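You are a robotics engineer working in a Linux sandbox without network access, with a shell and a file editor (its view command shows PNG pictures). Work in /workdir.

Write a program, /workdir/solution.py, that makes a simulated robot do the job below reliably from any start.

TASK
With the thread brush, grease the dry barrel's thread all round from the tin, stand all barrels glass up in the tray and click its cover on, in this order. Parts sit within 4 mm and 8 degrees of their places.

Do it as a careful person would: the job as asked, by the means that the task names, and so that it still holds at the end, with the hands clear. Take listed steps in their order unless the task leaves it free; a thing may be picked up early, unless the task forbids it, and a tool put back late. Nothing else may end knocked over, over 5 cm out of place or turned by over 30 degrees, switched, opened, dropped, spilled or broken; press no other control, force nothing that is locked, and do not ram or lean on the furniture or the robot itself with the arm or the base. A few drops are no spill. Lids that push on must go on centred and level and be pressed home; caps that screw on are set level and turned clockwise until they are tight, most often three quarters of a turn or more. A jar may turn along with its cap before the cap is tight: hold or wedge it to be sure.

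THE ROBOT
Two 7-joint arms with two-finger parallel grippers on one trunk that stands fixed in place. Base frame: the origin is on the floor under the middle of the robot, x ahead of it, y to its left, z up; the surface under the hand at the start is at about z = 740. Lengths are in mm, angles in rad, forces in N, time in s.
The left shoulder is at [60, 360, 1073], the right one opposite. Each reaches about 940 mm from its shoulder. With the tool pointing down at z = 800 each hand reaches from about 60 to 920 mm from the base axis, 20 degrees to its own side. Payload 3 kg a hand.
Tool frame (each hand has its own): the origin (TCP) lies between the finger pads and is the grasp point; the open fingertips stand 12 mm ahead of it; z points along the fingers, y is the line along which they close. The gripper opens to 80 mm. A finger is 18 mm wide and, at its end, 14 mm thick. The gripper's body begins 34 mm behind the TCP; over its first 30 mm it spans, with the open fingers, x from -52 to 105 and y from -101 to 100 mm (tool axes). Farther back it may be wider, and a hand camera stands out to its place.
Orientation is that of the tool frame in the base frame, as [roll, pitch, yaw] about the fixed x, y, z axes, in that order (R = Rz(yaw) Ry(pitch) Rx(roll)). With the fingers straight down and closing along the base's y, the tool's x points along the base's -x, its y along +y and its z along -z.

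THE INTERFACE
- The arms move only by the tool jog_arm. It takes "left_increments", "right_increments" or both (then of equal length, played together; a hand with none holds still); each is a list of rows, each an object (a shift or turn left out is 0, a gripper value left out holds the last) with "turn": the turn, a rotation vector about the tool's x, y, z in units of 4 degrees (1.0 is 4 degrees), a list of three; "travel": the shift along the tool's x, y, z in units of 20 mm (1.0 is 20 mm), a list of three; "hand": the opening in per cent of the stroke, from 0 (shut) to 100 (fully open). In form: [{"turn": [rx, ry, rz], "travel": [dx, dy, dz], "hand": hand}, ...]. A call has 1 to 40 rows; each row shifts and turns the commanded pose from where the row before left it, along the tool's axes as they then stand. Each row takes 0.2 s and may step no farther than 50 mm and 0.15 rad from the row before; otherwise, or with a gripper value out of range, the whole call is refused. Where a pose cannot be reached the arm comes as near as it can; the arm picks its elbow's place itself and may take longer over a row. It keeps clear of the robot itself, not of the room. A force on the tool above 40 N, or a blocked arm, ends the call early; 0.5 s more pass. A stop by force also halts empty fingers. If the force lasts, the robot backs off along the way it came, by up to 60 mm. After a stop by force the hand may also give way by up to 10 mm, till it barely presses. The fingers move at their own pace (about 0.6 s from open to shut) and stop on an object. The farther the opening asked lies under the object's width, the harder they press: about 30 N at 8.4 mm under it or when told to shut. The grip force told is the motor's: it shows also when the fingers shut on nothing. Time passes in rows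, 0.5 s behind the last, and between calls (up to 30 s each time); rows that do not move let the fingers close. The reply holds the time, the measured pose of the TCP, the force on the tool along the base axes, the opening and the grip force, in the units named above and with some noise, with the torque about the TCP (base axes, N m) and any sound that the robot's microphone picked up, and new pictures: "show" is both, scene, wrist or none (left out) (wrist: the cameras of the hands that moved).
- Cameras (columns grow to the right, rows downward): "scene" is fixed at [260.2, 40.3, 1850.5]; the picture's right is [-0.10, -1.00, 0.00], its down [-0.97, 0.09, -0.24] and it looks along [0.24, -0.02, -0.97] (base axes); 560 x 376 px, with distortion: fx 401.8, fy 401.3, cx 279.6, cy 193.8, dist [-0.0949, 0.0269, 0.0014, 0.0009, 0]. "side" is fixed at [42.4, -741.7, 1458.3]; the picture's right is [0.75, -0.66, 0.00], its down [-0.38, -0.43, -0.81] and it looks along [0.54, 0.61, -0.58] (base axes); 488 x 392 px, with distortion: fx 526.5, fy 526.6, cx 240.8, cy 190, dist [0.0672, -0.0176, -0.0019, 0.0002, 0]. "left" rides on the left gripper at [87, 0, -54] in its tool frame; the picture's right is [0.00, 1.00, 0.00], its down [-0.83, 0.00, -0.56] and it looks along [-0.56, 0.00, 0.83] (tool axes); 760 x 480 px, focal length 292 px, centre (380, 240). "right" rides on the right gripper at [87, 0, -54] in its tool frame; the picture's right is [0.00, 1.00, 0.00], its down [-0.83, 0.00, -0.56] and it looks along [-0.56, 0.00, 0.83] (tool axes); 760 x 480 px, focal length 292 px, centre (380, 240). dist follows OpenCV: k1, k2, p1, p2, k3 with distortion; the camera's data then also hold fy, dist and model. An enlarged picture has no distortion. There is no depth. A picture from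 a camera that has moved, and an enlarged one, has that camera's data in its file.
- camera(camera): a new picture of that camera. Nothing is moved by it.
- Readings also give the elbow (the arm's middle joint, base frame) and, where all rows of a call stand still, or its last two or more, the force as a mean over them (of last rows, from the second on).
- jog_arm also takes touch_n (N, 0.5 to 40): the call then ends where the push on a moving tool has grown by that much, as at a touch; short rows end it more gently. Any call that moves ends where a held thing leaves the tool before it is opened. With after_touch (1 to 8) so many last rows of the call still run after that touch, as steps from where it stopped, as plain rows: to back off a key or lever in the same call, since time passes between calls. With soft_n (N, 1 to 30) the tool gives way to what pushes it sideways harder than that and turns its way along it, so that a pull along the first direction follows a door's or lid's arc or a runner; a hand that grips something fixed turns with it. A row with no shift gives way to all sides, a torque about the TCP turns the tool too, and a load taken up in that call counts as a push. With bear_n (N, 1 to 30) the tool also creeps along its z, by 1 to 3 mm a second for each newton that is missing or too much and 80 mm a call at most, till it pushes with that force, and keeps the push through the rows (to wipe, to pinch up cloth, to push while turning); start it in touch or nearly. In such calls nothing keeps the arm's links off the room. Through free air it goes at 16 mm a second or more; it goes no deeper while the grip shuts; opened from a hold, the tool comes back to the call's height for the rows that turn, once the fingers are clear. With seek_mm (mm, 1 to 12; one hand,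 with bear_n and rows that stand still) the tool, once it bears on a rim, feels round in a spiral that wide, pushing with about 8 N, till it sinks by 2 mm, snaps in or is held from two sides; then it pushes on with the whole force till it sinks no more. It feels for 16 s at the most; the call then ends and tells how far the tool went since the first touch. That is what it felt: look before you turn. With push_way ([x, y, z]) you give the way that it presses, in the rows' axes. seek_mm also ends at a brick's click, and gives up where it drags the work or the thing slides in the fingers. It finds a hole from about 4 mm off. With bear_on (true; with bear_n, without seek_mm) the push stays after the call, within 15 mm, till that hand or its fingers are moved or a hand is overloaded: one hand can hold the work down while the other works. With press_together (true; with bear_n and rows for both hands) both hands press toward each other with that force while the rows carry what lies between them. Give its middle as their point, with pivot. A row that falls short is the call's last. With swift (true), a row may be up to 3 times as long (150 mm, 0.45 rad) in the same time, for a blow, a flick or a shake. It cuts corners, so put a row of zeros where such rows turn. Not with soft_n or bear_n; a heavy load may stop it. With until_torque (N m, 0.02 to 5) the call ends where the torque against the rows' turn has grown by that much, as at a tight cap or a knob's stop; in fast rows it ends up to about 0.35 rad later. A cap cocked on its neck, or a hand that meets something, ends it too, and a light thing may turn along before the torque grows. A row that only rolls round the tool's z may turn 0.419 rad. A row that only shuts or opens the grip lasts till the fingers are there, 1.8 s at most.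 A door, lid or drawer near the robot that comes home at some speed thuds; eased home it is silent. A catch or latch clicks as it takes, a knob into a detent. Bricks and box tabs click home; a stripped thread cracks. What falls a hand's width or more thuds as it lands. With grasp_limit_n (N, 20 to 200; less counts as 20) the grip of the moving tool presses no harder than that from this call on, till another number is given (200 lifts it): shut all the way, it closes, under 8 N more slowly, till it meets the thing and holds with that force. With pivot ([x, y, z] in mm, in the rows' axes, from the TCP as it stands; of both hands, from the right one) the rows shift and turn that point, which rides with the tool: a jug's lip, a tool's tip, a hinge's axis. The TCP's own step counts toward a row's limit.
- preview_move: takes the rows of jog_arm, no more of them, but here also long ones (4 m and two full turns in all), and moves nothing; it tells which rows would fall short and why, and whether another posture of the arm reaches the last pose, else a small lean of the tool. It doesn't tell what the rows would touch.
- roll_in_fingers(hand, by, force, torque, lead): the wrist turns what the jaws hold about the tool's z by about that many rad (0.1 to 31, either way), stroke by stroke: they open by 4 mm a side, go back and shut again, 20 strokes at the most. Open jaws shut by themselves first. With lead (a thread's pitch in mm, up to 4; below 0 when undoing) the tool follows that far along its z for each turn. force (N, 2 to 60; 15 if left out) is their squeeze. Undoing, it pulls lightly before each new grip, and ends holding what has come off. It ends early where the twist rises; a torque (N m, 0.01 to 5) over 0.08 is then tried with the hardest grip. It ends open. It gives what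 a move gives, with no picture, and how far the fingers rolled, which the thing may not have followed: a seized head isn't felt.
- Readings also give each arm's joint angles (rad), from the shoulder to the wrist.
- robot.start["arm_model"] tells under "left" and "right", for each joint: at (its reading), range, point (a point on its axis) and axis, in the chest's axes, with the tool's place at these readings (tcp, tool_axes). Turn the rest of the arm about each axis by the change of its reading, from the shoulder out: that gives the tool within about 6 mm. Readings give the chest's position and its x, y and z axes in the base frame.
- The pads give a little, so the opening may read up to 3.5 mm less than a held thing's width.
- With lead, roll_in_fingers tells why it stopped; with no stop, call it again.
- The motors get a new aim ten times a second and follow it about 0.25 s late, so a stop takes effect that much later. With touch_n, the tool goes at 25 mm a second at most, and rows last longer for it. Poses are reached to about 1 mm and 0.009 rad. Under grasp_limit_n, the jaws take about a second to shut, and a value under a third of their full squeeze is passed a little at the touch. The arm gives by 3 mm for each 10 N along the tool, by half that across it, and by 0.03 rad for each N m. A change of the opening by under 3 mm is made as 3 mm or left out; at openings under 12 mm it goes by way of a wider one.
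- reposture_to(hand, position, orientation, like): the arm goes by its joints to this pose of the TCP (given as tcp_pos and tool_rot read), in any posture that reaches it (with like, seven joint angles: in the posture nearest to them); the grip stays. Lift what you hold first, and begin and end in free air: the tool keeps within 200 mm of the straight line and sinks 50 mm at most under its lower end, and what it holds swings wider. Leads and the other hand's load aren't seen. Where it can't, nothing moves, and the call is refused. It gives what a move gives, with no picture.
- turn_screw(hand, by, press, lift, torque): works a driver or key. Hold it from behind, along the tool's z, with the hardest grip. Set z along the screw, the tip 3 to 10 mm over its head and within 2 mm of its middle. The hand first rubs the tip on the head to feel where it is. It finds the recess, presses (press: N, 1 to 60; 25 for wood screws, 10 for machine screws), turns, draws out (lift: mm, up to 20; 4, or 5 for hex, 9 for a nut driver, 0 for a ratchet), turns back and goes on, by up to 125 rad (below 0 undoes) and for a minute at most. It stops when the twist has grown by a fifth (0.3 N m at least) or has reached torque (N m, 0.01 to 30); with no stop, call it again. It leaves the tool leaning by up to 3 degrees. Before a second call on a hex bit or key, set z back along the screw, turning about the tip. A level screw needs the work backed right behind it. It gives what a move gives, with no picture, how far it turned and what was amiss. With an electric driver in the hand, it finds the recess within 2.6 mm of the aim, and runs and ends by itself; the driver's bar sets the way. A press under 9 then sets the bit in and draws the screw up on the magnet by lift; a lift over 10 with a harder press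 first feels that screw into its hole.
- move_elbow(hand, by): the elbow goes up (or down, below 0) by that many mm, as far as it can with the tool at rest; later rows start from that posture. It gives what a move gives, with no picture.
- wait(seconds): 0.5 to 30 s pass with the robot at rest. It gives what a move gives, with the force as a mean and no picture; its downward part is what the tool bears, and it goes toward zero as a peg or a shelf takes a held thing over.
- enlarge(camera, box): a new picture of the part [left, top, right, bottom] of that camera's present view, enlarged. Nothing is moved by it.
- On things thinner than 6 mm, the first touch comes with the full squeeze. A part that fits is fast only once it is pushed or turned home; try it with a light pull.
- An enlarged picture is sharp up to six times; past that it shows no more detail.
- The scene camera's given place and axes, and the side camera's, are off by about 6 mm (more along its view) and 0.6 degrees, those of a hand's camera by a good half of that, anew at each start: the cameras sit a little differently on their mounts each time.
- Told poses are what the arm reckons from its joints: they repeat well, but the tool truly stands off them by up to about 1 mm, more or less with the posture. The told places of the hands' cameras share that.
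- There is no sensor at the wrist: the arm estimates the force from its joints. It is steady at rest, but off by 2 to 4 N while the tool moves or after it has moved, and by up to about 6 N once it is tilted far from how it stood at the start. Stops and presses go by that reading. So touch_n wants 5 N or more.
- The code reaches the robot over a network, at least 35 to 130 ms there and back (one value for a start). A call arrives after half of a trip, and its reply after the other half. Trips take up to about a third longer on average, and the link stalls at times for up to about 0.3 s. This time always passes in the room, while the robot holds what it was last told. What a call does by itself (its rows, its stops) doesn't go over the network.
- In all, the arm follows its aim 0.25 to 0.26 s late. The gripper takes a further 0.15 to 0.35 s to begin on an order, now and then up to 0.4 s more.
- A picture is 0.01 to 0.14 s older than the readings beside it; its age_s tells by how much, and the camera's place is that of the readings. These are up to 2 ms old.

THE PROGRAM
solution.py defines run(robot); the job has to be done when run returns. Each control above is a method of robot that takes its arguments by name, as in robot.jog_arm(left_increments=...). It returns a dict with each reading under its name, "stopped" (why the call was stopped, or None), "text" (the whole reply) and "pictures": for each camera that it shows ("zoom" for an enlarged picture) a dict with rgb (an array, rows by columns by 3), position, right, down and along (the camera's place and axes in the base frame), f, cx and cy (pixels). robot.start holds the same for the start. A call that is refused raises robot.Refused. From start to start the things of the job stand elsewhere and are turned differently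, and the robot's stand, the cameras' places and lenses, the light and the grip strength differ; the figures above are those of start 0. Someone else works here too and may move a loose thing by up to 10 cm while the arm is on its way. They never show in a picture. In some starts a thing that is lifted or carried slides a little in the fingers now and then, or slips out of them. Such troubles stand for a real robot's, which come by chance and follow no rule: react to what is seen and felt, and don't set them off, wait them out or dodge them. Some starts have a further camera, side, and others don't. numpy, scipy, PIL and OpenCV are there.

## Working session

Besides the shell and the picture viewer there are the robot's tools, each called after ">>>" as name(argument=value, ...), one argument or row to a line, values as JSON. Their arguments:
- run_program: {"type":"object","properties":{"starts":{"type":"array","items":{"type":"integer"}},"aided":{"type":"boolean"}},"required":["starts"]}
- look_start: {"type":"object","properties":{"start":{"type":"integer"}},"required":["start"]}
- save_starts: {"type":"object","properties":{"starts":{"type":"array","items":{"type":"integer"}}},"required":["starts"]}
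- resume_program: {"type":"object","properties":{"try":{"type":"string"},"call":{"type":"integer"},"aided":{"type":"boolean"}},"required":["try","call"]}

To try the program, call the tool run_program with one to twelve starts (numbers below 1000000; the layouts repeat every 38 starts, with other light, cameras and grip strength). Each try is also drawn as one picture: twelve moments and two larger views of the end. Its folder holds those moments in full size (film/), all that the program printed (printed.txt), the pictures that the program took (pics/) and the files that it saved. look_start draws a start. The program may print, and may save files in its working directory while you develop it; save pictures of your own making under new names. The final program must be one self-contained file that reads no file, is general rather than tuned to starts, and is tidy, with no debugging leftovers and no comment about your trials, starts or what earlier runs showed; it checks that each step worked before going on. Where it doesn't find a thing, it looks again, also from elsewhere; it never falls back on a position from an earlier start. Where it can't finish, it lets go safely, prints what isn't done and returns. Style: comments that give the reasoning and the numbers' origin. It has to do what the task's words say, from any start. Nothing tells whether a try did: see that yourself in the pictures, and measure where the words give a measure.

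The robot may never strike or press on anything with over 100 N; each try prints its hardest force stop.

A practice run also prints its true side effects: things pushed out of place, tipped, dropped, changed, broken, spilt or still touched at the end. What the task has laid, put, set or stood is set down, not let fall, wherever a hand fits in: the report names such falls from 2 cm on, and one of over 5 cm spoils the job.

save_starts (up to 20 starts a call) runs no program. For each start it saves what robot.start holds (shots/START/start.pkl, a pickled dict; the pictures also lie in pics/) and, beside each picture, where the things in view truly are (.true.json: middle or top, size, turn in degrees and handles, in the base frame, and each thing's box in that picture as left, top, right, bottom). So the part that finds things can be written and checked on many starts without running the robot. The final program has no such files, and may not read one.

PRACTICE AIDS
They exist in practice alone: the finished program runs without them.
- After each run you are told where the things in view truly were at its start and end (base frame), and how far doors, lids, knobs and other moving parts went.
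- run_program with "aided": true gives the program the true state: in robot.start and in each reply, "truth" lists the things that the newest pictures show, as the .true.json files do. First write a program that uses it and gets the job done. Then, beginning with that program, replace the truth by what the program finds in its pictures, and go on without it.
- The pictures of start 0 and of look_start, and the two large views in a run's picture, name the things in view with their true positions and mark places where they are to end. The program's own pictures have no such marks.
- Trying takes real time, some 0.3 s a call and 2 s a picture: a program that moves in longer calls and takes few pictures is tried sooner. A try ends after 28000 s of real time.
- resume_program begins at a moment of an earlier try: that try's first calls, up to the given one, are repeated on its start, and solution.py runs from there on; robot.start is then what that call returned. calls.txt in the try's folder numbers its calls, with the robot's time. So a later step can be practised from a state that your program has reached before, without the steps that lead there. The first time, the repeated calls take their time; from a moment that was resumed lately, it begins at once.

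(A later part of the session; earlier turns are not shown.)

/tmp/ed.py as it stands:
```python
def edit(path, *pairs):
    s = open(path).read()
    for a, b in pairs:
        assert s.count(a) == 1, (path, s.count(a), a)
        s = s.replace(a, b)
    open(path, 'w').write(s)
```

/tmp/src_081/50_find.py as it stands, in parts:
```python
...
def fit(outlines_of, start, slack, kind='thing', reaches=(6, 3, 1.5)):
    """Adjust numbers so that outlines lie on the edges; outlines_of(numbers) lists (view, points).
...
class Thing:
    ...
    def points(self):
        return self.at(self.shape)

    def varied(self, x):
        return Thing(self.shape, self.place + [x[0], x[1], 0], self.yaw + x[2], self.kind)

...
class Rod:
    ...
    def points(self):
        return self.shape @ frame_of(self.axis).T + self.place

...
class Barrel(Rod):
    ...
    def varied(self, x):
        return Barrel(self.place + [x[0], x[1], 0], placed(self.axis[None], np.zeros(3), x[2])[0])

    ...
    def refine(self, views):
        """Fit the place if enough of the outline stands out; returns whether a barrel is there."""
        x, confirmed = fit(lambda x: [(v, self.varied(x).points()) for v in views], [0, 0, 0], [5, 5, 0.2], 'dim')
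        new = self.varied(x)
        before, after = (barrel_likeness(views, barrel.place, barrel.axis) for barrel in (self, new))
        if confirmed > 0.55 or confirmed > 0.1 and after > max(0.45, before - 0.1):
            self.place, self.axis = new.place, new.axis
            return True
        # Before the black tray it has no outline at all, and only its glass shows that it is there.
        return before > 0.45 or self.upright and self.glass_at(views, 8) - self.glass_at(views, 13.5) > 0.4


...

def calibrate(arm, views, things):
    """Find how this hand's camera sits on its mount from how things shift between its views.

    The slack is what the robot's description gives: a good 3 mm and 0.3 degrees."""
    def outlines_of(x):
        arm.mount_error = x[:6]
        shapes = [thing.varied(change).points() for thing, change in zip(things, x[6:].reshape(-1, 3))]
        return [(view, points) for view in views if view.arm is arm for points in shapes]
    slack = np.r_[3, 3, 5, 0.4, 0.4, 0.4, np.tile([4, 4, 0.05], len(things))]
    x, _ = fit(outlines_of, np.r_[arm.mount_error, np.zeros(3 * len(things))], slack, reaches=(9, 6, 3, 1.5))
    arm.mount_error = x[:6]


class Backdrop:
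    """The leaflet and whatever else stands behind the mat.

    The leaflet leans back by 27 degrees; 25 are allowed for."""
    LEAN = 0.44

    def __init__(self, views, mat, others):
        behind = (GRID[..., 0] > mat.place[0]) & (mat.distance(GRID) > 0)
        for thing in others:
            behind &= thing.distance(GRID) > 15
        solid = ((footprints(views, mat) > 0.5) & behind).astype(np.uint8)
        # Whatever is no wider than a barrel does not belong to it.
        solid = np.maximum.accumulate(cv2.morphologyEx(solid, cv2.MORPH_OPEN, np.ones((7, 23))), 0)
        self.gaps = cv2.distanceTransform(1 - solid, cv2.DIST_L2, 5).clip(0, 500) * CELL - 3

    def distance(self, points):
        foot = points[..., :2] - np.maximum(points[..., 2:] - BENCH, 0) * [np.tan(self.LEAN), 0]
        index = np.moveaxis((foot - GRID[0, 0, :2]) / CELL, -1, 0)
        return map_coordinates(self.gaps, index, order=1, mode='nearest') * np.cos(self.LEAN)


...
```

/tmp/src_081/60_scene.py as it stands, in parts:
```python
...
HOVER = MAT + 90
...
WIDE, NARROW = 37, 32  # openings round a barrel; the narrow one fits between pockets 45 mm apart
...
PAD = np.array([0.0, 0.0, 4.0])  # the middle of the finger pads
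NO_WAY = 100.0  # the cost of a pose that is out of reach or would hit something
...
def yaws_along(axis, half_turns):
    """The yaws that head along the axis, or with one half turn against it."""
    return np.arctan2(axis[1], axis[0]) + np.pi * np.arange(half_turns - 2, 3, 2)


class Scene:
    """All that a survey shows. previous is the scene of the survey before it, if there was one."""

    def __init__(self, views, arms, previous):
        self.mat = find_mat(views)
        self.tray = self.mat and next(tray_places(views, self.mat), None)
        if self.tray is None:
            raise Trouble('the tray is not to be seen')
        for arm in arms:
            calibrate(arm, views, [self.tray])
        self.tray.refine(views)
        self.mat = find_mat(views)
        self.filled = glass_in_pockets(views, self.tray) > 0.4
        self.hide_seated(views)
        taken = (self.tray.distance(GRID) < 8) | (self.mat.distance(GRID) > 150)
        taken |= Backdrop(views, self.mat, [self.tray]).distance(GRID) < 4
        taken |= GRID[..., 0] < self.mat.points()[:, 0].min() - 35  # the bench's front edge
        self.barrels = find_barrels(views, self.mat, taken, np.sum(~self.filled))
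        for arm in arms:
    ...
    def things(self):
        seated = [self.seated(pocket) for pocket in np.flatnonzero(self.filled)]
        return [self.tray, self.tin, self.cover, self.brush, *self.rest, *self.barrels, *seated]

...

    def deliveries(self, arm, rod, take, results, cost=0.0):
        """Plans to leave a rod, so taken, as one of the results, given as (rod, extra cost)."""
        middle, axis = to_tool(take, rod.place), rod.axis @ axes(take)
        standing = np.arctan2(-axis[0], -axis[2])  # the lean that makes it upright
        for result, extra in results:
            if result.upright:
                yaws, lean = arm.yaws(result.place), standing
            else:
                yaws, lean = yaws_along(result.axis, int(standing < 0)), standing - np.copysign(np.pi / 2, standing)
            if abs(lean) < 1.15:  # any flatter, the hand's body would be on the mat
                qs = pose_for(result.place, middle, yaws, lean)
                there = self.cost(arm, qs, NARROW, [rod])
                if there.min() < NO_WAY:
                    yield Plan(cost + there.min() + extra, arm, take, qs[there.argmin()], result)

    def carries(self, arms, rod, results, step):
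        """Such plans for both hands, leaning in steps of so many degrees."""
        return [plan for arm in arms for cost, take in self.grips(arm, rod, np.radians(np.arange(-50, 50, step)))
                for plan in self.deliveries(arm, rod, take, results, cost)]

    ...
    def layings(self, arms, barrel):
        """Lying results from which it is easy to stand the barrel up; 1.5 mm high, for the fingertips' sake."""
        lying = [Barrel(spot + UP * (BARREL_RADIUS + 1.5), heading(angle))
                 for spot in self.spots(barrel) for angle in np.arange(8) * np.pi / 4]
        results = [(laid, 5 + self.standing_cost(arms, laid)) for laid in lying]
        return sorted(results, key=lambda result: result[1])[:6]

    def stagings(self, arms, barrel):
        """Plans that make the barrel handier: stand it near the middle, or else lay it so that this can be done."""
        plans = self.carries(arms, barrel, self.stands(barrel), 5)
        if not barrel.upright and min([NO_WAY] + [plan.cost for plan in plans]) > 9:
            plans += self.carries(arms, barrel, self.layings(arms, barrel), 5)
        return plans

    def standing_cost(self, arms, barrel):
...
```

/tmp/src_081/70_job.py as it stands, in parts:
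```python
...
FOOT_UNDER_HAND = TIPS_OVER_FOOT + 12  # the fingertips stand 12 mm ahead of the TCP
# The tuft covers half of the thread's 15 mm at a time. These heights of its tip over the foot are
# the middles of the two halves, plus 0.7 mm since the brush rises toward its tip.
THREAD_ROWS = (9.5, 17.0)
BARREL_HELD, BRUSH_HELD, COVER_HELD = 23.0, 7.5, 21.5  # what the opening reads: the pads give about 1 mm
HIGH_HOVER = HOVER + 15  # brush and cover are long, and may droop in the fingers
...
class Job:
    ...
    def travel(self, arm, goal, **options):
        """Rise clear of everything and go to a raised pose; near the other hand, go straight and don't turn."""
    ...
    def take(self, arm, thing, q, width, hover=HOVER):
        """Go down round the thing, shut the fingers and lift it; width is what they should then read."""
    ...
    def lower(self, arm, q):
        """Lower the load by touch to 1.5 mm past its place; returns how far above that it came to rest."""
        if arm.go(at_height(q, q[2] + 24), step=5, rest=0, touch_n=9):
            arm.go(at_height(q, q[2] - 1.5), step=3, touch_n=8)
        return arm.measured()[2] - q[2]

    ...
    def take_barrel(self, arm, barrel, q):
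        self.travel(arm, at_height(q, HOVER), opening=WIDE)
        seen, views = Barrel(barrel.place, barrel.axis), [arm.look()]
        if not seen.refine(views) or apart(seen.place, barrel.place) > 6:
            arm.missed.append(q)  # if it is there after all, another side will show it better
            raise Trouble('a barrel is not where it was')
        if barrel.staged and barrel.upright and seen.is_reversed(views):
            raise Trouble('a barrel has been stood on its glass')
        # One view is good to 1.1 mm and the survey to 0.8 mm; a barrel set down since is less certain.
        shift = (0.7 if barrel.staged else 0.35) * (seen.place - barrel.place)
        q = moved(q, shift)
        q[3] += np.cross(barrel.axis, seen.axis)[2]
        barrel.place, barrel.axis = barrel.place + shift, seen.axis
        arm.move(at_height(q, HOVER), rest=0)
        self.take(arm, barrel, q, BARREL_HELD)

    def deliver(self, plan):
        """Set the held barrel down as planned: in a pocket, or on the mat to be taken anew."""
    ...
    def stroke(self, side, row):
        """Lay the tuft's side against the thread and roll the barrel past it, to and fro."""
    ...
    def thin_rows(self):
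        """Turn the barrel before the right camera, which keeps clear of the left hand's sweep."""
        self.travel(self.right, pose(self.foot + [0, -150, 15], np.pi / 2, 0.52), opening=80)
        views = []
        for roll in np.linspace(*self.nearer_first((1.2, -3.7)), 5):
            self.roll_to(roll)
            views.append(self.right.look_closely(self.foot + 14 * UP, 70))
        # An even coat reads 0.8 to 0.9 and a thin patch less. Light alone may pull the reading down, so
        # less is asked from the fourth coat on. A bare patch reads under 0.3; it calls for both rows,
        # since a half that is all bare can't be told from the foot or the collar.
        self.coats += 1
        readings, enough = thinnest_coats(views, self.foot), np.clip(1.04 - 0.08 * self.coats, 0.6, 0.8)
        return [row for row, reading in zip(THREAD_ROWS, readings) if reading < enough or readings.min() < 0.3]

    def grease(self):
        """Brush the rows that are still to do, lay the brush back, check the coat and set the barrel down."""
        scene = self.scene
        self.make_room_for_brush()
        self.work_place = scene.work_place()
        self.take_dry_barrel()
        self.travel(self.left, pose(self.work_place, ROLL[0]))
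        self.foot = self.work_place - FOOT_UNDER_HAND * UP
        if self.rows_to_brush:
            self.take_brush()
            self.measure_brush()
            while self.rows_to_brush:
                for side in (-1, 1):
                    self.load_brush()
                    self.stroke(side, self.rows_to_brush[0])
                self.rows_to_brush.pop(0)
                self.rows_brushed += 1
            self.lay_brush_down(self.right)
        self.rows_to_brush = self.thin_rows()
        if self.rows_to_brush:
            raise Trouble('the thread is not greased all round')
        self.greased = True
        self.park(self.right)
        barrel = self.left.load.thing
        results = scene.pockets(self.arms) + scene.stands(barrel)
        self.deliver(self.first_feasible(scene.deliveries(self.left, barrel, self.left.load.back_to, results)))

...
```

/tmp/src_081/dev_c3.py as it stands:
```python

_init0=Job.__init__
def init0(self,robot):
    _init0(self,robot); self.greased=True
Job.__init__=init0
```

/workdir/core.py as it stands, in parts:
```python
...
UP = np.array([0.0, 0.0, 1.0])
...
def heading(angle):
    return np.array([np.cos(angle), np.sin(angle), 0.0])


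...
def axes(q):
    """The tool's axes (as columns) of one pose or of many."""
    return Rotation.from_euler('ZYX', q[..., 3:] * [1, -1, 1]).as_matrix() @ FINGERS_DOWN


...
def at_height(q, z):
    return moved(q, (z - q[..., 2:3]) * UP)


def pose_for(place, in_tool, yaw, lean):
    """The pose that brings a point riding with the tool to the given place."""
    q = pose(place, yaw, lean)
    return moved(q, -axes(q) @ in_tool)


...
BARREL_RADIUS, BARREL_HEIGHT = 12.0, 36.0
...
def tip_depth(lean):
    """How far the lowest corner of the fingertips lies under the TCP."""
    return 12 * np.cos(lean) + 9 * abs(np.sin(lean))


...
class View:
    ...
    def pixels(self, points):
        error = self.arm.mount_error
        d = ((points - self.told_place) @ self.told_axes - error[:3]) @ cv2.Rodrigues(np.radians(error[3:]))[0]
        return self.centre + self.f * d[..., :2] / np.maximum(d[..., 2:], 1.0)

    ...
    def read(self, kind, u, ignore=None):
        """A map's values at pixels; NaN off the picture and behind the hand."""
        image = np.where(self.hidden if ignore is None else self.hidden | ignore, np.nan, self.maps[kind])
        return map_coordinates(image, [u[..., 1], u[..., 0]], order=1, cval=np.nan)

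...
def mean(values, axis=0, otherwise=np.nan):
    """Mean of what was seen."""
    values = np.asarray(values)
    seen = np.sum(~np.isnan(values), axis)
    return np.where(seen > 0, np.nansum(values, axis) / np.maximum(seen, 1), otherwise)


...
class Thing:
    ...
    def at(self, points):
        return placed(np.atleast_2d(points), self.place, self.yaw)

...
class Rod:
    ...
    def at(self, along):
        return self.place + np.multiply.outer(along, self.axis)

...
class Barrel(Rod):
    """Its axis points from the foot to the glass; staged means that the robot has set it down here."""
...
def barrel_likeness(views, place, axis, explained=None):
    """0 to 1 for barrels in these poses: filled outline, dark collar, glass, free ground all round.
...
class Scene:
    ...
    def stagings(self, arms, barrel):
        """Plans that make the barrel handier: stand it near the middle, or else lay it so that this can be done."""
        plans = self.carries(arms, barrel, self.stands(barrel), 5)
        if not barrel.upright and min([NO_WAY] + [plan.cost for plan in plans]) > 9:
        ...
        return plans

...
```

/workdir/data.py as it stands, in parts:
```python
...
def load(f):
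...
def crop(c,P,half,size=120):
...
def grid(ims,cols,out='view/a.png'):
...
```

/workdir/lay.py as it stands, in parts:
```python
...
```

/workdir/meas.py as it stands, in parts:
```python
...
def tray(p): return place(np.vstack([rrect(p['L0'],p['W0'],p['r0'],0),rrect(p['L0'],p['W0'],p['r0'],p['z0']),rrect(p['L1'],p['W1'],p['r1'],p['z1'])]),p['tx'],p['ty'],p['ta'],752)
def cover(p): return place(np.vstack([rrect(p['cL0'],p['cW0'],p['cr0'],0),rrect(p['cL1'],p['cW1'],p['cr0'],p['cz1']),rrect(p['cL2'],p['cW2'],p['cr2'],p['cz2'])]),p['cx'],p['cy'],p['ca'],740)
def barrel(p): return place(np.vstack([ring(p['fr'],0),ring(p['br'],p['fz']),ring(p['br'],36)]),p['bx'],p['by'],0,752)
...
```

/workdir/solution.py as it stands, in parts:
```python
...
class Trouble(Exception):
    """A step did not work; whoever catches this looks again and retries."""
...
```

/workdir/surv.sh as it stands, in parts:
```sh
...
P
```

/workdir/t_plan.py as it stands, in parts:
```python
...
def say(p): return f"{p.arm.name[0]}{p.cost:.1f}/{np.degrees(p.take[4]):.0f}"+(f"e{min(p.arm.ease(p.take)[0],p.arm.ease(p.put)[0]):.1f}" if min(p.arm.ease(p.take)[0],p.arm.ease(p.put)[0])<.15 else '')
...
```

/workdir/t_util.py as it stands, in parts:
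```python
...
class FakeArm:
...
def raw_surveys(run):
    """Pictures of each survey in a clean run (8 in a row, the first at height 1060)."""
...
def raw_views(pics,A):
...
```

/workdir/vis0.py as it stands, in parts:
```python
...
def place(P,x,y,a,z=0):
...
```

```bash
cd /workdir && cat /tmp/ed.py; cat t_surv.py; (./surv.sh 046 > /tmp/surv_before.txt 2>&1; cat /tmp/surv_before.txt)
```

```text
def edit(path, *pairs):
    s = open(path).read()
    for a, b in pairs:
        assert s.count(a) == 1, (path, s.count(a), a)
        s = s.replace(a, b)
    open(path, 'w').write(s)
# offline regression on logged job runs: python3 t_surv.py RUNDIR [all]
from data import *
import sys,io,contextlib,types
exec(open('core.py').read())
def mkarm(name):
    a=Arm.__new__(Arm); a.name=name; a.sign=1 if name=='left' else -1; a.shoulder=np.array([60,360*a.sign,1073.]); a.mount_error=np.zeros(6); a.load=None; a.missed=[]
    a.measured=lambda: a.q; a.width=lambda: a.w; return a
run=sys.argv[1]; S,_=shots(run); A={h:mkarm(h) for h in('left','right')}
def view(s):
    a=A[s['hand']]; a.q=np.array(s['q']); a.w=s['w']; L=s['loads'][s['hand']]
    a.load=L and Load(Thing(COVER,[0,0,0],0,'film' if len(L)==len(COVER) else 'thing'),np.array(L),None,None); v=View(s,a); v.s=s; return v
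def true(T,name,near=None):
    T=[t for t in T if name in t['name']]; return T and min(T,key=lambda t:0 if near is None else apart(t['centre'],near))
def err(th,t): return [*(th.place-t['centre'])[:2],np.degrees(wrap(th.yaw-np.radians(t['yaw']),np.pi))]
out=[]; i=0; ns=0; sc=None
with contextlib.redirect_stdout(io.StringIO()):
  while i<len(S):
    s=S[i]; tag=s['tag']
    if tag=='survey' and i+8<=len(S):
        G=S[i:i+8]; i+=8; ns+=1
        if ns>3: continue
        V=[view(x) for x in G]; T=[t for x in G[::-1] for t in x['truth']]
        try: sc=Scene(V,list(A.values()),None)
        except Trouble as e: out.append(('fail',s['n'],str(e))); continue
        out.append(('count',s['n'],len(sc.barrels)+int(sc.filled.sum())))
        out.append(('tray',s['n'],err(sc.tray,true(T,'blister')))); out.append(('cover',s['n'],err(sc.cover,true(T,'cover')))); out.append(('tin',s['n'],err(sc.tin,true(T,'tin'))[:2]))
        out.append(('brush',s['n'],err(sc.brush,true(T,'brush'))))
        for b in sc.barrels: out.append(('barrel' if b.upright else 'lying',s['n'],list((b.place-true(T,'barrel',b.place)['centre']))[:2]))
        if ns==1:
            g=sorted((greasiness(V,b.place,b.axis),true(T,'barrel',b.place)['name'][:3]) for b in sc.barrels); out.append(('dry',s['n'],[g[0][0]+(g[0][1]!='dry'),g[1][0]]))
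        continue
    if tag.endswith('look_round'):
        V=[view(x) for x in S[i:i+6]]; i+=6
        t=true(V[0].s['truth'],'blister'); th=Thing(TRAY,[*t['centre'][:2],752],np.radians(t['yaw']))
        out.append(('glassmin',s['n'],[glass_in_pockets(V[:3],th).min()]))
        for v in V[:3]:
            for p in th.at(POCKETS): v.paint(v.hidden,Barrel(p+UP*18,UP).points(),2.5)
        th=th.varied([2,-2,.01]); ok=th.refine(V[:3]); out.append(('tray3' if ok else 'fail',s['n'],err(th,t)))
        t=true(V[4].s['truth'],'cover'); th=Thing(COVER,[*t['centre'][:2],740],np.radians(t['yaw']),'film').varied([4,-4,.02]); ok=th.refine(V[3:]); out.append(('cover3' if ok else 'fail',s['n'],err(th,t)))
        continue
    i+=1
    if tag.endswith('take_barrel'):
        v=view(s); t=true(s['truth'],'barrel',v.q)
        if t['tilt']<5 and apart(t['centre'],v.q)<10:
            b=Barrel(np.array(t['centre'])+[1,-1,0],UP); ok=b.refine([v]); out.append(('hover' if ok else 'fail',s['n'],list((b.place-t['centre'])@axes(pose(v.q,v.q[3])))[:2]))
    if tag.endswith('dip'):
        t=true(s['truth'],'tin'); th=Thing(TIN,[*t['centre'][:2],752],0,'pale'); v=view(s); ok=th.refine([v]); out.append(('tin1' if ok else 'fail',s['n'],err(th,t)[:2]))
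    if tag.endswith('take_cover'):
        t=true(s['truth'],'cover'); th=Thing(COVER,[*t['centre'][:2],740],np.radians(t['yaw']),'film'); out.append(('cov1' if th.is_in_place([view(s)]) else 'fail',s['n'],[0]))
json.dump([(run[5:],)+tuple(o) for o in out],open('/tmp/surv_'+run[5:]+'.json','w'),default=float)
barrel 160 rms [0.88 0.81] max [3.02 2.43] min  046_start83 158
brush 22 rms [0.84 0.73 0.19] max [1.69 1.6  0.49] min  046_start100 80
count 22 []
cov1 13 rms [0.] max [0] min  046_start100 392
cover 22 rms [1.31 1.34 0.31] max [2.92 2.92 0.56] min  046_start94 6
cover3 13 rms [0.79 0.91 0.35] max [1.7  1.9  0.54] min  046_start100 379
dry 12 rms [0.   0.88] max [0.   0.93] min [0.   0.76] 046_start86 6
glassmin 13 rms [0.83] max [0.92] min [0.76] 046_start97 282
hover 106 rms [0.91 0.93] max [3.6  3.01] min  046_start83 369
tin 22 rms [1.07 1.14] max [2.87 2.11] min  046_start83 158
tin1 65 rms [1.27 0.98] max [2.84 1.86] min  046_start83 110
tray 22 rms [0.89 1.05 0.33] max [1.75 2.12 0.51] min  046_start94 6
tray3 13 rms [0.87 0.99 0.32] max [1.86 2.03 0.52] min  046_start100 379
```

```bash
cd /workdir && python3 - <<'EOF'
exec(open('/tmp/ed.py').read())
s=open('src/50_find.py').read()
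old=s[s.index('def calibrate('):s.index('class Backdrop')]
edit('src/50_find.py',(old,'''def calibrate(arms, views, things, doubt):
    """Find how each hand's camera sits on its mount from how things shift between its views.

    The slack is what the robot's description gives, a good 3 mm and 0.3 degrees, times the doubt.
    Each arm also stands a little off its told pose, so that the two may place a thing 4 mm apart:
    their views are shifted to meet halfway at the first of the things."""
    def outlines_of(x):
        arm.mount_error = x[:6]
        shapes = [thing.varied(change).points() for thing, change in zip(things, x[6:].reshape(-1, 3))]
        return [(view, points) for view in views if view.arm is arm for points in shapes]
    slack = np.r_[doubt * np.array([3, 3, 5, 0.4, 0.4, 0.4]), np.tile([4, 4, 0.05], len(things))]
    shifts = {}
    for arm in arms:
        x, _ = fit(outlines_of, np.r_[arm.mount_error, np.zeros(3 * len(things))], slack, reaches=(9, 6, 3, 1.5))
        arm.mount_error, shifts[arm] = x[:6], x[6:8]
    for view in views:
        view.told_place[:2] -= np.clip(shifts[view.arm] - mean(list(shifts.values())), -3, 3)


'''))
edit('src/60_scene.py',
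('''        for arm in arms:
            calibrate(arm, views, [self.tray])
''','''        doubt = 0.1 if previous else 1  # the first survey, with all barrels out, shows the mounts best
        calibrate(arms, views, [self.tray], doubt)
'''),
('''        for arm in arms:
            calibrate(arm, views, [self.tray] + [barrel for barrel in self.barrels if barrel.upright])
''','''        calibrate(arms, views, [self.tray] + [barrel for barrel in self.barrels if barrel.upright], doubt)
'''))
EOF
sed -i 's/sc=Scene(V,list(A.values()),None)/sc=Scene(V,list(A.values()),sc)/' t_surv.py; ./surv.sh 046 2>&1 | tee /tmp/surv_after.txt
```

```text
barrel 160 rms [0.89 0.99] max [2.1  2.49] min  046_start100 54
brush 22 rms [0.83 0.69 0.18] max [1.73 1.71 0.5 ] min  046_start100 80
count 22 []
cov1 13 rms [0.] max [0] min  046_start100 392
cover 22 rms [0.94 1.24 0.3 ] max [1.7  2.92 0.51] min  046_start94 6
cover3 13 rms [0.79 0.92 0.34] max [1.7  1.91 0.53] min  046_start100 379
dry 12 rms [0.  0.9] max [0.   0.94] min [0.   0.76] 046_start95 6
glassmin 13 rms [0.83] max [0.92] min [0.76] 046_start97 282
hover 106 rms [0.9  0.91] max [3.46 2.95] min  046_start83 369
tin 22 rms [0.68 0.85] max [1.76 1.91] min  046_start94 6
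tin1 65 rms [1.28 0.98] max [2.84 1.85] min  046_start83 110
tray 22 rms [0.68 0.71 0.35] max [1.48 2.13 0.49] min  046_start94 6
tray3 13 rms [0.88 0.99 0.31] max [1.89 2.06 0.52] min  046_start100 379
```

```bash
cd /workdir && grep -n "doubt" src/[0-9]*.py | cut -c1-140 && python3 - <<'EOF'
exec(open('/tmp/ed.py').read())
edit('src/60_scene.py',
('''class Scene:
''','''def spare_width(rod, q):
    """How much wider than usual a barrel is between the fingers: not at all, unless it is taken by its ends."""
    return (BARREL_HEIGHT - 2 * BARREL_RADIUS) * (abs(rod.axis @ axes(q)[:, 1]) > 0.7)


class Scene:
'''),
('''    def deliveries(self, arm, rod, take, results, cost=0.0):
''','''    def end_grips(self, arm, barrel):
        """The same for a lying barrel that has rolled against something, so that only its ends are free."""
        yaws = np.r_[yaws_along(np.cross(barrel.axis, UP), 0), yaws_along(np.cross(barrel.axis, UP), 1)]
        for lean in np.radians(np.arange(-45, 50, 5)):
            qs = at_height(pose_for(barrel.place, PAD, yaws, lean), barrel.place[2] - 5 + tip_depth(lean))
            cost = self.cost(arm, qs, WIDE + spare_width(barrel, qs[0]), [barrel])
            if cost.min() < NO_WAY:
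                yield cost.min(), qs[cost.argmin()]

    def deliveries(self, arm, rod, take, results, cost=0.0):
'''),
('''                yaws, lean = arm.yaws(result.place), standing
            else:
''','''                yaws, lean = arm.yaws(result.place), standing
            elif spare_width(rod, take):
                yaws, lean = yaws_along(np.cross(result.axis, UP), int(axis[1] < 0)), take[4]
            else:
'''),
('''self.cost(arm, qs, NARROW, [rod])''','''self.cost(arm, qs, NARROW + spare_width(rod, take), [rod])'''),
('''            plans += self.carries(arms, barrel, self.layings(arms, barrel), 5)
        return plans
''','''            layings = self.layings(arms, barrel)
            plans += self.carries(arms, barrel, layings, 5)
            plans += [plan for arm in arms for cost, take in self.end_grips(arm, barrel)  # last, to spare the glass
                      for plan in self.deliveries(arm, barrel, take, layings, cost + 6)]
        return plans
'''))
edit('src/70_job.py',
('''        self.travel(arm, at_height(q, HOVER), opening=WIDE)
        seen, views''','''        wider = spare_width(barrel, q)
        self.travel(arm, at_height(q, HOVER), opening=WIDE + wider)
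        seen, views'''),
('''        self.take(arm, barrel, q, BARREL_HELD)

    def deliver''','''        self.take(arm, barrel, q, BARREL_HELD + wider)

    def deliver'''))
EOF
sed -i 's/spare_width/extra_width/g' src/60_scene.py src/70_job.py; ./mk.sh; cat t_plan.py | head -30
```

```text
src/50_find.py:390:def calibrate(arms, views, things, doubt):
src/50_find.py:393:    The slack is what the robot's description gives, a good 3 mm and 0.3 degrees, times the doubt.
src/50_find.py:400:    slack = np.r_[doubt * np.array([3, 3, 5, 0.4, 0.4, 0.4]), np.tile([4, 4, 0.05], len(things))]
src/60_scene.py:33:        doubt = 0.1 if previous else 1  # the first survey, with all barrels out, shows the mounts best
src/60_scene.py:34:        calibrate(arms, views, [self.tray], doubt)
src/60_scene.py:43:        calibrate(arms, views, [self.tray] + [barrel for barrel in self.barrels if barrel.upright], doubt)
exec(open('t_util.py').read())
import sys
from lay import things as TH
class Rb: start={f'{h}_{k}':v for h in('left','right') for k,v in(('tcp_pos',[500,0,1000]),('tool_rot',[3.14,0,3.14]))}
arms=[Arm(Rb,'left'),Arm(Rb,'right')]
def scene(s):
    T=TH(s); N={t['name']:t for t in T}; S=Scene.__new__(Scene)
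    def th(n,shape,z=None): t=N[n]; return Thing(shape,(*t['centre'][:2],z or t['foot_top_z'][0]),np.radians(t['yaw']))
    br=N['thread brush']['centre']; S.mat=Thing(rounded(355,540,.1,12),(br[0]+120,br[1]+135,740))
    S.tray=th('small blister tray',TRAY); S.tin=th('grease tin',TIN); S.cover=th('small clear cover',COVER); S.brush=th('thread brush',BRUSH,774)
    S.rest=Thing(lattice([-75,65],[-16,16],[8]),S.brush.place,S.brush.yaw); S.filled=np.zeros(8,bool); S.barrels=[]
    for t in T:
        if 'barrel' in t['name'] and not any(apart(b.place,t['centre'])<5 for b in S.barrels):
            ax=UP if t['tilt']<30 else heading(1.57 if s==4 else 0); b=Barrel(t['centre'],ax); b.dry='dry' in t['name']; S.barrels.append(b)
            b.place[2]=(752 if S.mat.distance(b.place*[1,1,0])<0 and t['foot_top_z'][0]>746 else t['foot_top_z'][0])+(18 if b.upright else 12)
    N.setdefault('tray leaflet',dict(centre=[max(br[0]+332,max(b.place[0] for b in S.barrels)+24)+94,br[1]+135],foot_top_z=[740],yaw=-90)); N.setdefault('lot hole plate',dict(centre=[br[0]+150,br[1]+260],foot_top_z=[752],yaw=-90,size=[103]))
    lf=th('tray leaflet',lattice([-210,210],[-94,94],[0])); B=Backdrop.__new__(Backdrop); solid=np.maximum.accumulate((lf.distance(GRID)<0.1).astype(np.uint8),0)
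    B.gaps=cv2.distanceTransform(1-solid,cv2.DIST_L2,5).clip(0,500)*CELL-3; S.backdrop=B
    pl=th('lot hole plate',lattice([-52,52],[-103,103],[4])) if N['lot hole plate']['size'][0]<150 else th('lot hole plate',lattice([-103,103],[-52,52],[4]))
    bare=(S.mat.distance(GRID)<0)&(pl.distance(GRID)>0)
    for t in S.things(): bare&=t.distance(GRID+[0,0,760])>0
    S.bare=cv2.distanceTransform(bare.astype(np.uint8),cv2.DIST_L2,5)*CELL
    return S
def say(p): return f"{p.arm.name[0]}{p.cost:.1f}/{np.degrees(p.take[4]):.0f}"+(f"e{min(p.arm.ease(p.take)[0],p.arm.ease(p.put)[0]):.1f}" if min(p.arm.ease(p.take)[0],p.arm.ease(p.put)[0])<.15 else '')
if __name__=='__main__':
  for s in eval(sys.argv[1]):
    S=scene(s); out=[]; t0=time.time()
    while S.barrels:
        b=min(S.barrels,key=lambda b:(not b.dry,not b.staged,not b.upright,b.place[0]))
        P=S.seatings(arms,b)
```

```bash
cd /workdir && cat > t29.py <<'EOF'
exec(open('t_plan.py').read().split("if __name__")[0])
A={h:FakeArm(h) for h in('left','right')}; R=raw_surveys('runs/081_start226'); S=None
for pics in [R[0],R[14],R[17]]:
    S=Scene(raw_views(pics,A),list(A.values()),S); print(S.tray.place,S.filled.sum(),[(b.place.round(),b.axis.round(2)) for b in S.barrels if not b.upright])
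print('mat',S.mat.points().min(0),S.mat.points().max(0))
def show(name,b):
    S.barrels=[b]; t0=time.time(); P=S.stagings(arms,b)
    p=P and min(P,key=lambda p:p.cost)
    print(name,b.place.round(),len(P),p and (say(p),'ends' if extra_width(b,p.take) else 'across','stand' if p.result.upright else 'lay',p.take.round(1),p.put.round(1)),round(time.time()-t0,1))
show('seen',S.barrels[0])
for y in (144,0,-100):
    for x in (742,738,730): show('leaflet',Barrel((x,y,752),heading(1.56)))
e=S.mat.points(); 
show('mat side',Barrel((560,e[:,1].max()+13,752),heading(0)))
show('mat side',Barrel((450,e[:,1].min()-13,752),heading(0)))
show('tray',Barrel(S.tray.at([0,61.5,12])[0],heading(S.tray.yaw)))
show('tray',Barrel(S.tray.at([0,-61.5,12])[0],heading(S.tray.yaw)))
show('tin',Barrel(S.tin.place+[43,0,12],heading(1.57)))
show('rest',Barrel(S.rest[0].at([0,-27.5,12])[0],heading(1.57)))
show('cover',Barrel(S.cover.at([0,65,12])[0],heading(S.cover.yaw)))
EOF
time python3 t29.py
```

```text
[566.61  -9.51 752.  ] 0 []
[566.58  -9.52 752.  ] 7 [(array([736., 144., 752.]), array([0.38, 0.92, 0.  ]))]
[566.81  -9.48 752.  ] 7 [(array([736., 144., 752.]), array([0.38, 0.92, 0.  ]))]
mat [ 355. -229.  752.] [709. 309. 752.]
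seen [736. 144. 752.] 0 [] 2.6
leaflet [742. 144. 752.] 33 ('r13.7/-45', 'ends', 'lay', array([739.2, 144. , 761.8,   3.1,  -0.8,   0. ]), array([ 592.8, -180. ,  775.3,    0. ,   -0.8,    0. ])) 2.6
leaflet [738. 144. 752.] 37 ('l12.8/15', 'ends', 'lay', array([737. , 144. , 760.9,  -0. ,   0.3,   0. ]), array([ 590.7, -179.3,  774.4,   -2.4,    0.3,    0. ])) 2.6
leaflet [730. 144. 752.] 56 ('l12.0/10', 'ends', 'lay', array([729.3, 144. , 760.4,  -0. ,   0.2,   0. ]), array([ 590.5, -179.5,  773.9,   -2.4,    0.2,    0. ])) 2.6
leaflet [742.   0. 752.] 52 ('l13.2/15', 'ends', 'lay', array([741. ,   0. , 760.9,  -0. ,   0.3,   0. ]), array([ 590.7, -179.3,  774.4,   -2.4,    0.3,    0. ])) 2.7
leaflet [738.   0. 752.] 60 ('l12.3/15', 'ends', 'lay', array([737. ,   0. , 760.9,  -0. ,   0.3,   0. ]), array([ 590.7, -179.3,  774.4,   -2.4,    0.3,    0. ])) 2.8
leaflet [730.   0. 752.] 72 ('l11.9/10', 'ends', 'lay', array([729.3,   0. , 760.4,  -0. ,   0.2,   0. ]), array([ 590.5, -179.5,  773.9,   -2.4,    0.2,    0. ])) 2.7
leaflet [ 742. -100.  752.] 46 ('l13.6/-45', 'ends', 'lay', array([ 739.2, -100. ,  761.8,   -3.2,   -0.8,    0. ]), array([437.2, 170. , 775.3,  -3.1,  -0.8,   0. ])) 2.6
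leaflet [ 738. -100.  752.] 55 ('l12.6/20', 'ends', 'lay', array([ 736.6, -100. ,  761.4,   -0. ,    0.3,    0. ]), array([ 591. , -179. ,  774.9,   -2.4,    0.3,    0. ])) 2.6
leaflet [ 730. -100.  752.] 71 ('r12.0/10', 'ends', 'lay', array([ 729.3, -100. ,  760.4,   -0. ,    0.2,    0. ]), array([439.3, 170. , 773.9,  -0. ,   0.2,   0. ])) 2.7
mat side [560. 322. 752.] 107 ('l12.0/-15', 'ends', 'lay', array([560. , 321. , 760.9,  -1.6,  -0.3,   0. ]), array([440.7, 169.3, 774.4,  -0.8,  -0.3,   0. ])) 2.6
mat side [ 450. -242.  752.] 131 ('l11.9/0', 'ends', 'lay', array([ 450. , -242. ,  759. ,   -1.6,    0. ,    0. ]), array([ 590. , -180. ,  772.5,   -2.4,    0. ,    0. ])) 3.0
tray [505.  -6. 764.] 118 ('l12.9/0', 'ends', 'lay', array([505.4,  -5.8, 771. ,  -0.1,   0. ,   0. ]), array([ 590. , -180. ,  772.5,   -2.4,    0. ,    0. ])) 3.2
tray [628. -13. 764.] 96 ('r12.8/0', 'ends', 'lay', array([628.2, -13.2, 771. ,  -0.1,   0. ,   0. ]), array([440. , 170. , 772.5,  -0. ,   0. ,   0. ])) 3.2
tin [ 527. -185.  764.] 60 ('l12.8/0', 'ends', 'lay', array([ 526.9, -185.2,  771. ,   -0. ,    0. ,    0. ]), array([ 590. , -180. ,  772.5,   -2.4,    0. ,    0. ])) 3.2
rest [448. -98. 764.] 147 ('l12.2/-15', 'ends', 'lay', array([449.2, -98. , 772.9,  -0. ,  -0.3,   0. ]), array([440.7, 169.3, 774.4,  -0.8,  -0.3,   0. ])) 3.5
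cover [ 536. -471.  752.] 40 ('r13.5/-5', 'ends', 'lay', array([ 536.5, -471.1,  759.7,    0.7,   -0.1,    0. ]), array([440.3, 170. , 773.2,  -0. ,  -0.1,   0. ])) 2.8
real	1m18.451s
user	1m22.094s
sys	0m0.637s
```

```bash
cd /workdir && cat > t30.py <<'EOF'
exec(open('t_util.py').read())
A={h:FakeArm(h) for h in('left','right')}; R=raw_surveys('runs/081_start226'); S=None
for pics in [R[0],R[12],R[13],R[14]]:
    V=raw_views(pics,A); S=Scene(V,list(A.values()),S)
    if len(S.barrels)>1: continue
    b=S.barrels[0]; print('seen',b.place,np.degrees(np.arctan2(b.axis[1],b.axis[0])))
    for kind in ('dim','dark','thing'):
        x,c=fit(lambda x:[(v,b.varied(x).points()) for v in V],[0,0,0],[5,5,.2],kind); n=b.varied(x)
        print('  ',kind,n.place,np.degrees(np.arctan2(n.axis[1],n.axis[0])).round(),round(c,2),barrel_likeness(V,b.place,b.axis).round(2),barrel_likeness(V,n.place,n.axis).round(2))
ims=[]
t=Barrel((740,144,752),heading(np.radians(80)))
for v,(f,q) in zip(V,pics):
    c=v.pixels(t.place)
    if not(0<c[0]<760 and 0<c[1]<480): continue
    for im in (load(f)['rgb'],np.repeat((v.maps['dim']*255).astype(np.uint8)[...,None],3,2)):
        k=5; big=cv2.resize(im,None,fx=k,fy=k,interpolation=cv2.INTER_CUBIC)
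        for bb,col in((t,(0,255,0)),(n,(255,0,0)),(b,(255,255,0))):
            if bb is not n: cv2.polylines(big,[cv2.convexHull(np.round((v.pixels(bb.points())+.5)*k).astype(np.int32))],True,col,1)
        ims.append(Image.fromarray(big).crop([c[0]*k-150,c[1]*k-150,c[0]*k+150,c[1]*k+150]).resize((240,240)))
grid(ims,6)
EOF
time python3 t30.py
```

```text
seen [736. 144. 752.] 67.5
   dim [739.74 143.96 752.  ] 78.0 0.45 0.81 0.62
   dark [738.83 143.69 752.  ] 78.0 0.46 0.81 0.65
   thing [738.07 144.28 752.  ] 72.0 0.23 0.81 0.77
seen [736. 144. 752.] 67.5
   dim [740.03 144.43 752.  ] 80.0 0.51 0.81 0.57
   dark [739.43 144.25 752.  ] 80.0 0.49 0.81 0.6
   thing [740.28 144.5  752.  ] 78.0 0.24 0.81 0.6
seen [736. 144. 752.] 67.5
   dim [739.8  144.43 752.  ] 79.0 0.36 0.84 0.64
   dark [738.98 144.2  752.  ] 77.0 0.34 0.84 0.7
   thing [738.   144.72 752.  ] 71.0 0.16 0.84 0.84
real	0m41.063s
user	0m45.310s
sys	0m0.507s
```

View /workdir/view/a.png

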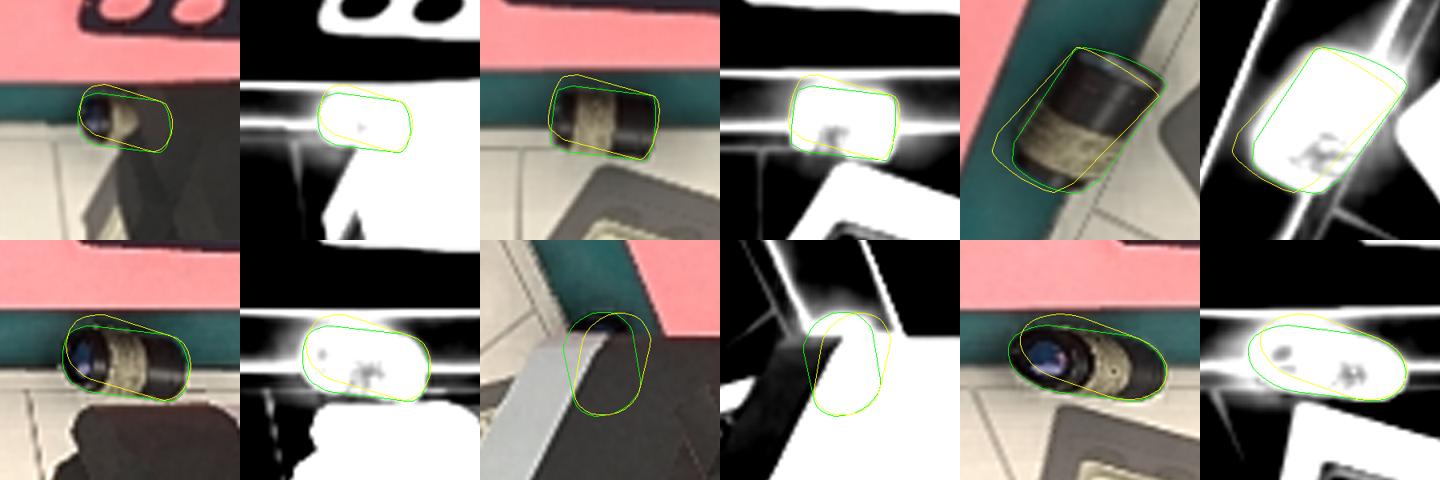

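```bash
cd /workdir && python3 - <<'EOF'
exec(open('/tmp/ed.py').read())
edit('src/50_find.py',('after > max(0.45, before - 0.1)','after > max(0.45, before - confirmed)'))
s=open('src/60_scene.py').read()
old=s[s.index('    def end_grips('):s.index('    def deliveries(')]
edit('src/60_scene.py',(old,'''    def end_grips(self, arm, barrel):
        """The same for a lying barrel that has rolled against something, so that only its ends are free.

        These are 20 mm wide, which lets the fingers stand a little to one side."""
        across = np.cross(barrel.axis, UP)
        yaws = np.r_[yaws_along(across, 0), yaws_along(across, 1)]
        for lean, off in product(np.radians(np.arange(-40, 41, 10)), (0, -4, 4)):
            qs = pose_for(barrel.place + off * across, PAD, yaws, lean)
            qs = at_height(qs, barrel.place[2] - 5 + tip_depth(lean))
            cost = self.cost(arm, qs, WIDE + extra_width(barrel, qs[0]), [barrel])
            if cost.min() < NO_WAY:
                yield cost.min() + abs(off) / 8, qs[cost.argmin()]

'''))
edit('src/70_job.py',
('''# The tuft covers half of the thread's 15 mm at a time. These heights of its tip over the foot are
# the middles of the two halves, plus 0.7 mm since the brush rises toward its tip.
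THREAD_ROWS = (9.5, 17.0)
''','''# The tuft covers half of the thread's 15 mm at a time. These heights of its tip over the foot are the
# middles of the two halves; the upper has 0.7 mm more, so that the tuft gets well clear of the lower.
THREAD_ROWS = (8.7, 17.0)
'''),
('''                    self.stroke(side, self.rows_to_brush[0])
''','''                    # The tip's height is known to 2 mm, so after a thin coat another height is tried.
                    self.stroke(side, self.rows_to_brush[0] - 2 * (self.coats % 2))
'''),
('''        # An even coat reads 0.8 to 0.9 and a thin patch less. Light alone may pull the reading down, so
''','''        # An even coat reads about 0.9 and a thin patch under 0.8. Light alone may pull the reading down, so
'''),
('np.clip(1.04 - 0.08 * self.coats, 0.6, 0.8)','np.clip(0.97 - 0.05 * self.coats, 0.6, 0.82)'),
('''        if self.rows_to_brush:
            raise Trouble('the thread is not greased all round')
''','''        if self.rows_to_brush:
            self.left.missed.append(self.left.load.back_to)  # another grip puts the thin patch elsewhere in the roll
            raise Trouble('the thread is not greased all round')
'''))
EOF
./mk.sh; awk 'length>120' solution.py; sed -i "s/^for y in (144,0,-100):/for a in (60,70,80,100,110): show('skew',Barrel((740-abs(a-90)*.25+2.5,144,752),heading(np.radians(a))))\nfor y in (144,):/" t29.py; python3 t29.py | cut -c1-200; ./surv.sh 046
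```

```text
[566.61  -9.51 752.  ] 0 []
[566.58  -9.52 752.  ] 7 [(array([740., 144., 752.]), array([0.17, 0.99, 0.  ]))]
[566.81  -9.48 752.  ] 7 [(array([740., 144., 752.]), array([0.17, 0.99, 0.  ]))]
mat [ 355. -229.  752.] [709. 309. 752.]
seen [740. 144. 752.] 21 ('l13.9/10', 'ends', 'lay', array([735.7, 144.9, 760.4,  -0.2,   0.2,   0. ]), array([ 593.3, -176.7,  773.9,   -2.4,    0.2,    0. ])) 2.7
skew [735. 144. 752.] 0 [] 2.7
skew [738. 144. 752.] 0 [] 2.6
skew [740. 144. 752.] 21 ('l13.8/10', 'ends', 'lay', array([735.4, 144.8, 760.4,  -0.2,   0.2,   0. ]), array([ 593.3, -176.7,  773.9,   -2.4,    0.2,    0. ])) 2.7
skew [740. 144. 752.] 31 ('r13.7/-30', 'ends', 'lay', array([734.1, 143. , 761.9,   3.3,  -0.5,   0. ]), array([ 596. , -180. ,  775.4,    0. ,   -0.5,    0. ])) 2.5
skew [738. 144. 752.] 0 [] 2.4
leaflet [742. 144. 752.] 40 ('r13.3/-40', 'ends', 'lay', array([735.4, 144.1, 762. ,   3.1,  -0.7,   0. ]), array([ 596.6, -180. ,  775.5,    0. ,   -0.7,    0. ])) 2.6
leaflet [738. 144. 752.] 62 ('l12.7/10', 'ends', 'lay', array([733.3, 144.1, 760.4,  -0. ,   0.2,   0. ]), array([ 593.3, -176.7,  773.9,   -2.4,    0.2,    0. ])) 2.8
leaflet [730. 144. 752.] 64 ('l12.0/10', 'ends', 'lay', array([729.3, 144. , 760.4,  -0. ,   0.2,   0. ]), array([ 590.5, -179.5,  773.9,   -2.4,    0.2,    0. ])) 2.8
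mat side [560. 322. 752.] 155 ('l12.1/-20', 'ends', 'lay', array([560. , 320.6, 761.4,  -1.6,  -0.3,   0. ]), array([441. , 169. , 774.9,  -0.8,  -0.3,   0. ])) 2.8
mat side [ 450. -242.  752.] 176 ('l11.9/0', 'ends', 'lay', array([ 450. , -242. ,  759. ,   -1.6,    0. ,    0. ]), array([ 590. , -180. ,  772.5,   -2.4,    0. ,    0. ])) 3.0
tray [505.  -6. 764.] 125 ('l12.5/0', 'ends', 'lay', array([501.4,  -5.5, 771. ,  -0.1,   0. ,   0. ]), array([ 592.8, -177.2,  772.5,   -2.4,    0. ,    0. ])) 3.0
tray [628. -13. 764.] 117 ('r12.5/0', 'ends', 'lay', array([632.2, -13.4, 771. ,  -0.1,   0. ,   0. ]), array([444. , 170. , 772.5,  -0. ,   0. ,   0. ])) 3.0
tin [ 527. -185.  764.] 92 ('l12.5/0', 'ends', 'lay', array([ 530.9, -185.2,  771. ,   -0. ,    0. ,    0. ]), array([ 587.2, -182.8,  772.5,   -2.4,    0. ,    0. ])) 3.0
rest [448. -98. 764.] 234 ('l12.2/-20', 'ends', 'lay', array([449.5, -98. , 773.4,  -0. ,  -0.3,   0. ]), array([441. , 169. , 774.9,  -0.8,  -0.3,   0. ])) 3.3
cover [ 536. -471.  752.] 58 ('r13.0/-10', 'ends', 'lay', array([ 533.7, -473.5,  760.4,    0.7,   -0.2,    0. ]), array([436.7, 170. , 773.9,  -0. ,  -0.2,   0. ])) 2.4
barrel 160 rms [0.89 0.99] max [2.1  2.49] min  046_start100 54
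brush 22 rms [0.83 0.69 0.18] max [1.73 1.71 0.5 ] min  046_start100 80
count 22 []
cov1 13 rms [0.] max [0] min  046_start100 392
cover 22 rms [0.95 1.24 0.3 ] max [1.7  2.92 0.51] min  046_start94 6
cover3 13 rms [0.79 0.92 0.34] max [1.7  1.91 0.53] min  046_start100 379
dry 12 rms [0.  0.9] max [0.   0.94] min [0.   0.76] 046_start95 6
glassmin 13 rms [0.83] max [0.92] min [0.76] 046_start97 282
hover 106 rms [0.9  0.91] max [3.46 2.95] min  046_start83 369
tin 22 rms [0.68 0.85] max [1.76 1.91] min  046_start94 6
tin1 65 rms [1.28 0.98] max [2.84 1.85] min  046_start83 110
tray 22 rms [0.68 0.71 0.35] max [1.48 2.13 0.49] min  046_start94 6
tray3 13 rms [0.88 0.99 0.31] max [1.89 2.06 0.52] min  046_start100 379
```

```bash
cd /workdir && python3 - <<'EOF'
exec(open('/tmp/ed.py').read())
s=open('src/60_scene.py').read()
old=s[s.index('    def end_grips('):s.index('    def deliveries(')]
edit('src/60_scene.py',(old,'''    def end_grips(self, arm, barrel):
        """The same for a lying barrel that has rolled against something, so that only its ends are free.

        These are 20 mm wide, so the fingers may stand a little aside or askew; shutting, they turn it square."""
        across = np.cross(barrel.axis, UP)
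        yaws = np.r_[yaws_along(across, 0), yaws_along(across, 1)]
        for lean, off, skew in product(np.radians(np.arange(-40, 41, 10)), (0, -4, 4), (0, -0.3, 0.3)):
            qs = pose_for(barrel.place + off * across, PAD, yaws + skew, lean)
            qs = at_height(qs, barrel.place[2] - 5 + tip_depth(lean))
            cost = self.cost(arm, qs, WIDE + extra_width(barrel, qs[0]), [barrel])
            if cost.min() < NO_WAY:
                yield cost.min() + abs(off) / 8 + 4 * abs(skew), qs[cost.argmin()]

'''))
EOF
./mk.sh; cat > t31.py <<'EOF'
exec(open('t29.py').read().split("show('seen'")[0])
for a in range(0,360,15):
    r=np.radians(a); show(f'skew {a}',Barrel((757-(18*abs(np.cos(r))+13.5*abs(np.sin(r)))-(0 if abs(np.cos(r))<.1 else 1),144,752),heading(r)))
EOF
python3 t31.py | cut -c1-100;  cat src/dev_log.py src/dev_c3.py > src/dev_tmp.py && ./mk.sh dev_tmp.py
```

```text
[566.61  -9.51 752.  ] 0 []
[566.58  -9.52 752.  ] 7 [(array([740., 144., 752.]), array([0.17, 0.99, 0.  ]))]
[566.81  -9.48 752.  ] 7 [(array([740., 144., 752.]), array([0.17, 0.99, 0.  ]))]
mat [ 355. -229.  752.] [709. 309. 752.]
skew 0 [738. 144. 752.] 40 ('l8.7/15', 'across', 'lay', array([735. , 144. , 756.4,   0. ,   0.3,   
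skew 15 [735. 144. 752.] 55 ('l9.5/-40', 'across', 'lay', array([730.7, 142.8, 757.5,  -2.9,  -0.7, 
skew 30 [734. 144. 752.] 0 [] 2.7
skew 45 [734. 144. 752.] 0 [] 2.8
skew 60 [735. 144. 752.] 42 ('l14.2/10', 'ends', 'lay', array([731.2, 146.2, 760.4,  -0.2,   0.2,   
skew 75 [738. 144. 752.] 77 ('l14.0/10', 'ends', 'lay', array([733.7, 145. , 760.4,   0. ,   0.2,   
skew 90 [744. 144. 752.] 26 ('r13.5/-40', 'ends', 'lay', array([736.9, 144. , 762. ,   3.1,  -0.7,  
skew 105 [738. 144. 752.] 87 ('l14.0/10', 'ends', 'lay', array([733.7, 143. , 760.4,  -0. ,   0.2,  
skew 120 [735. 144. 752.] 62 ('l14.2/10', 'ends', 'lay', array([731.2, 141.8, 760.4,   0.2,   0.2,  
skew 135 [734. 144. 752.] 0 [] 2.8
skew 150 [734. 144. 752.] 0 [] 2.7
skew 165 [735. 144. 752.] 28 ('r6.1/30e0.0', 'across', 'stand', array([723.5, 147.1, 757.4,  -0.3,  
skew 180 [738. 144. 752.] 49 ('r5.1/-40', 'across', 'stand', array([725.4, 144. , 757.5,   3.1,  -0.
skew 195 [735. 144. 752.] 52 ('r5.3/30', 'across', 'stand', array([723.5, 140.9, 757.4,   0.3,   0.5
skew 210 [734. 144. 752.] 0 [] 2.9
skew 225 [734. 144. 752.] 0 [] 2.8
skew 240 [735. 144. 752.] 60 ('l14.2/10', 'ends', 'lay', array([731.2, 146.2, 760.4,  -0.2,   0.2,  
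skew 255 [738. 144. 752.] 103 ('l14.0/10', 'ends', 'lay', array([733.7, 145. , 760.4,   0. ,   0.2, 
skew 270 [744. 144. 752.] 36 ('r13.5/-40', 'ends', 'lay', array([736.9, 144. , 762. ,   3.1,  -0.7, 
skew 285 [738. 144. 752.] 121 ('l14.0/10', 'ends', 'lay', array([733.7, 143. , 760.4,  -0. ,   0.2, 
skew 300 [735. 144. 752.] 94 ('l14.1/10', 'ends', 'lay', array([731.2, 141.8, 760.4,   0.2,   0.2,  
skew 315 [734. 144. 752.] 0 [] 2.7
skew 330 [734. 144. 752.] 0 [] 2.6
skew 345 [735. 144. 752.] 29 ('l9.7/10', 'across', 'lay', array([732.5, 144.7, 755.9,  -0.3,   0.2, 
```

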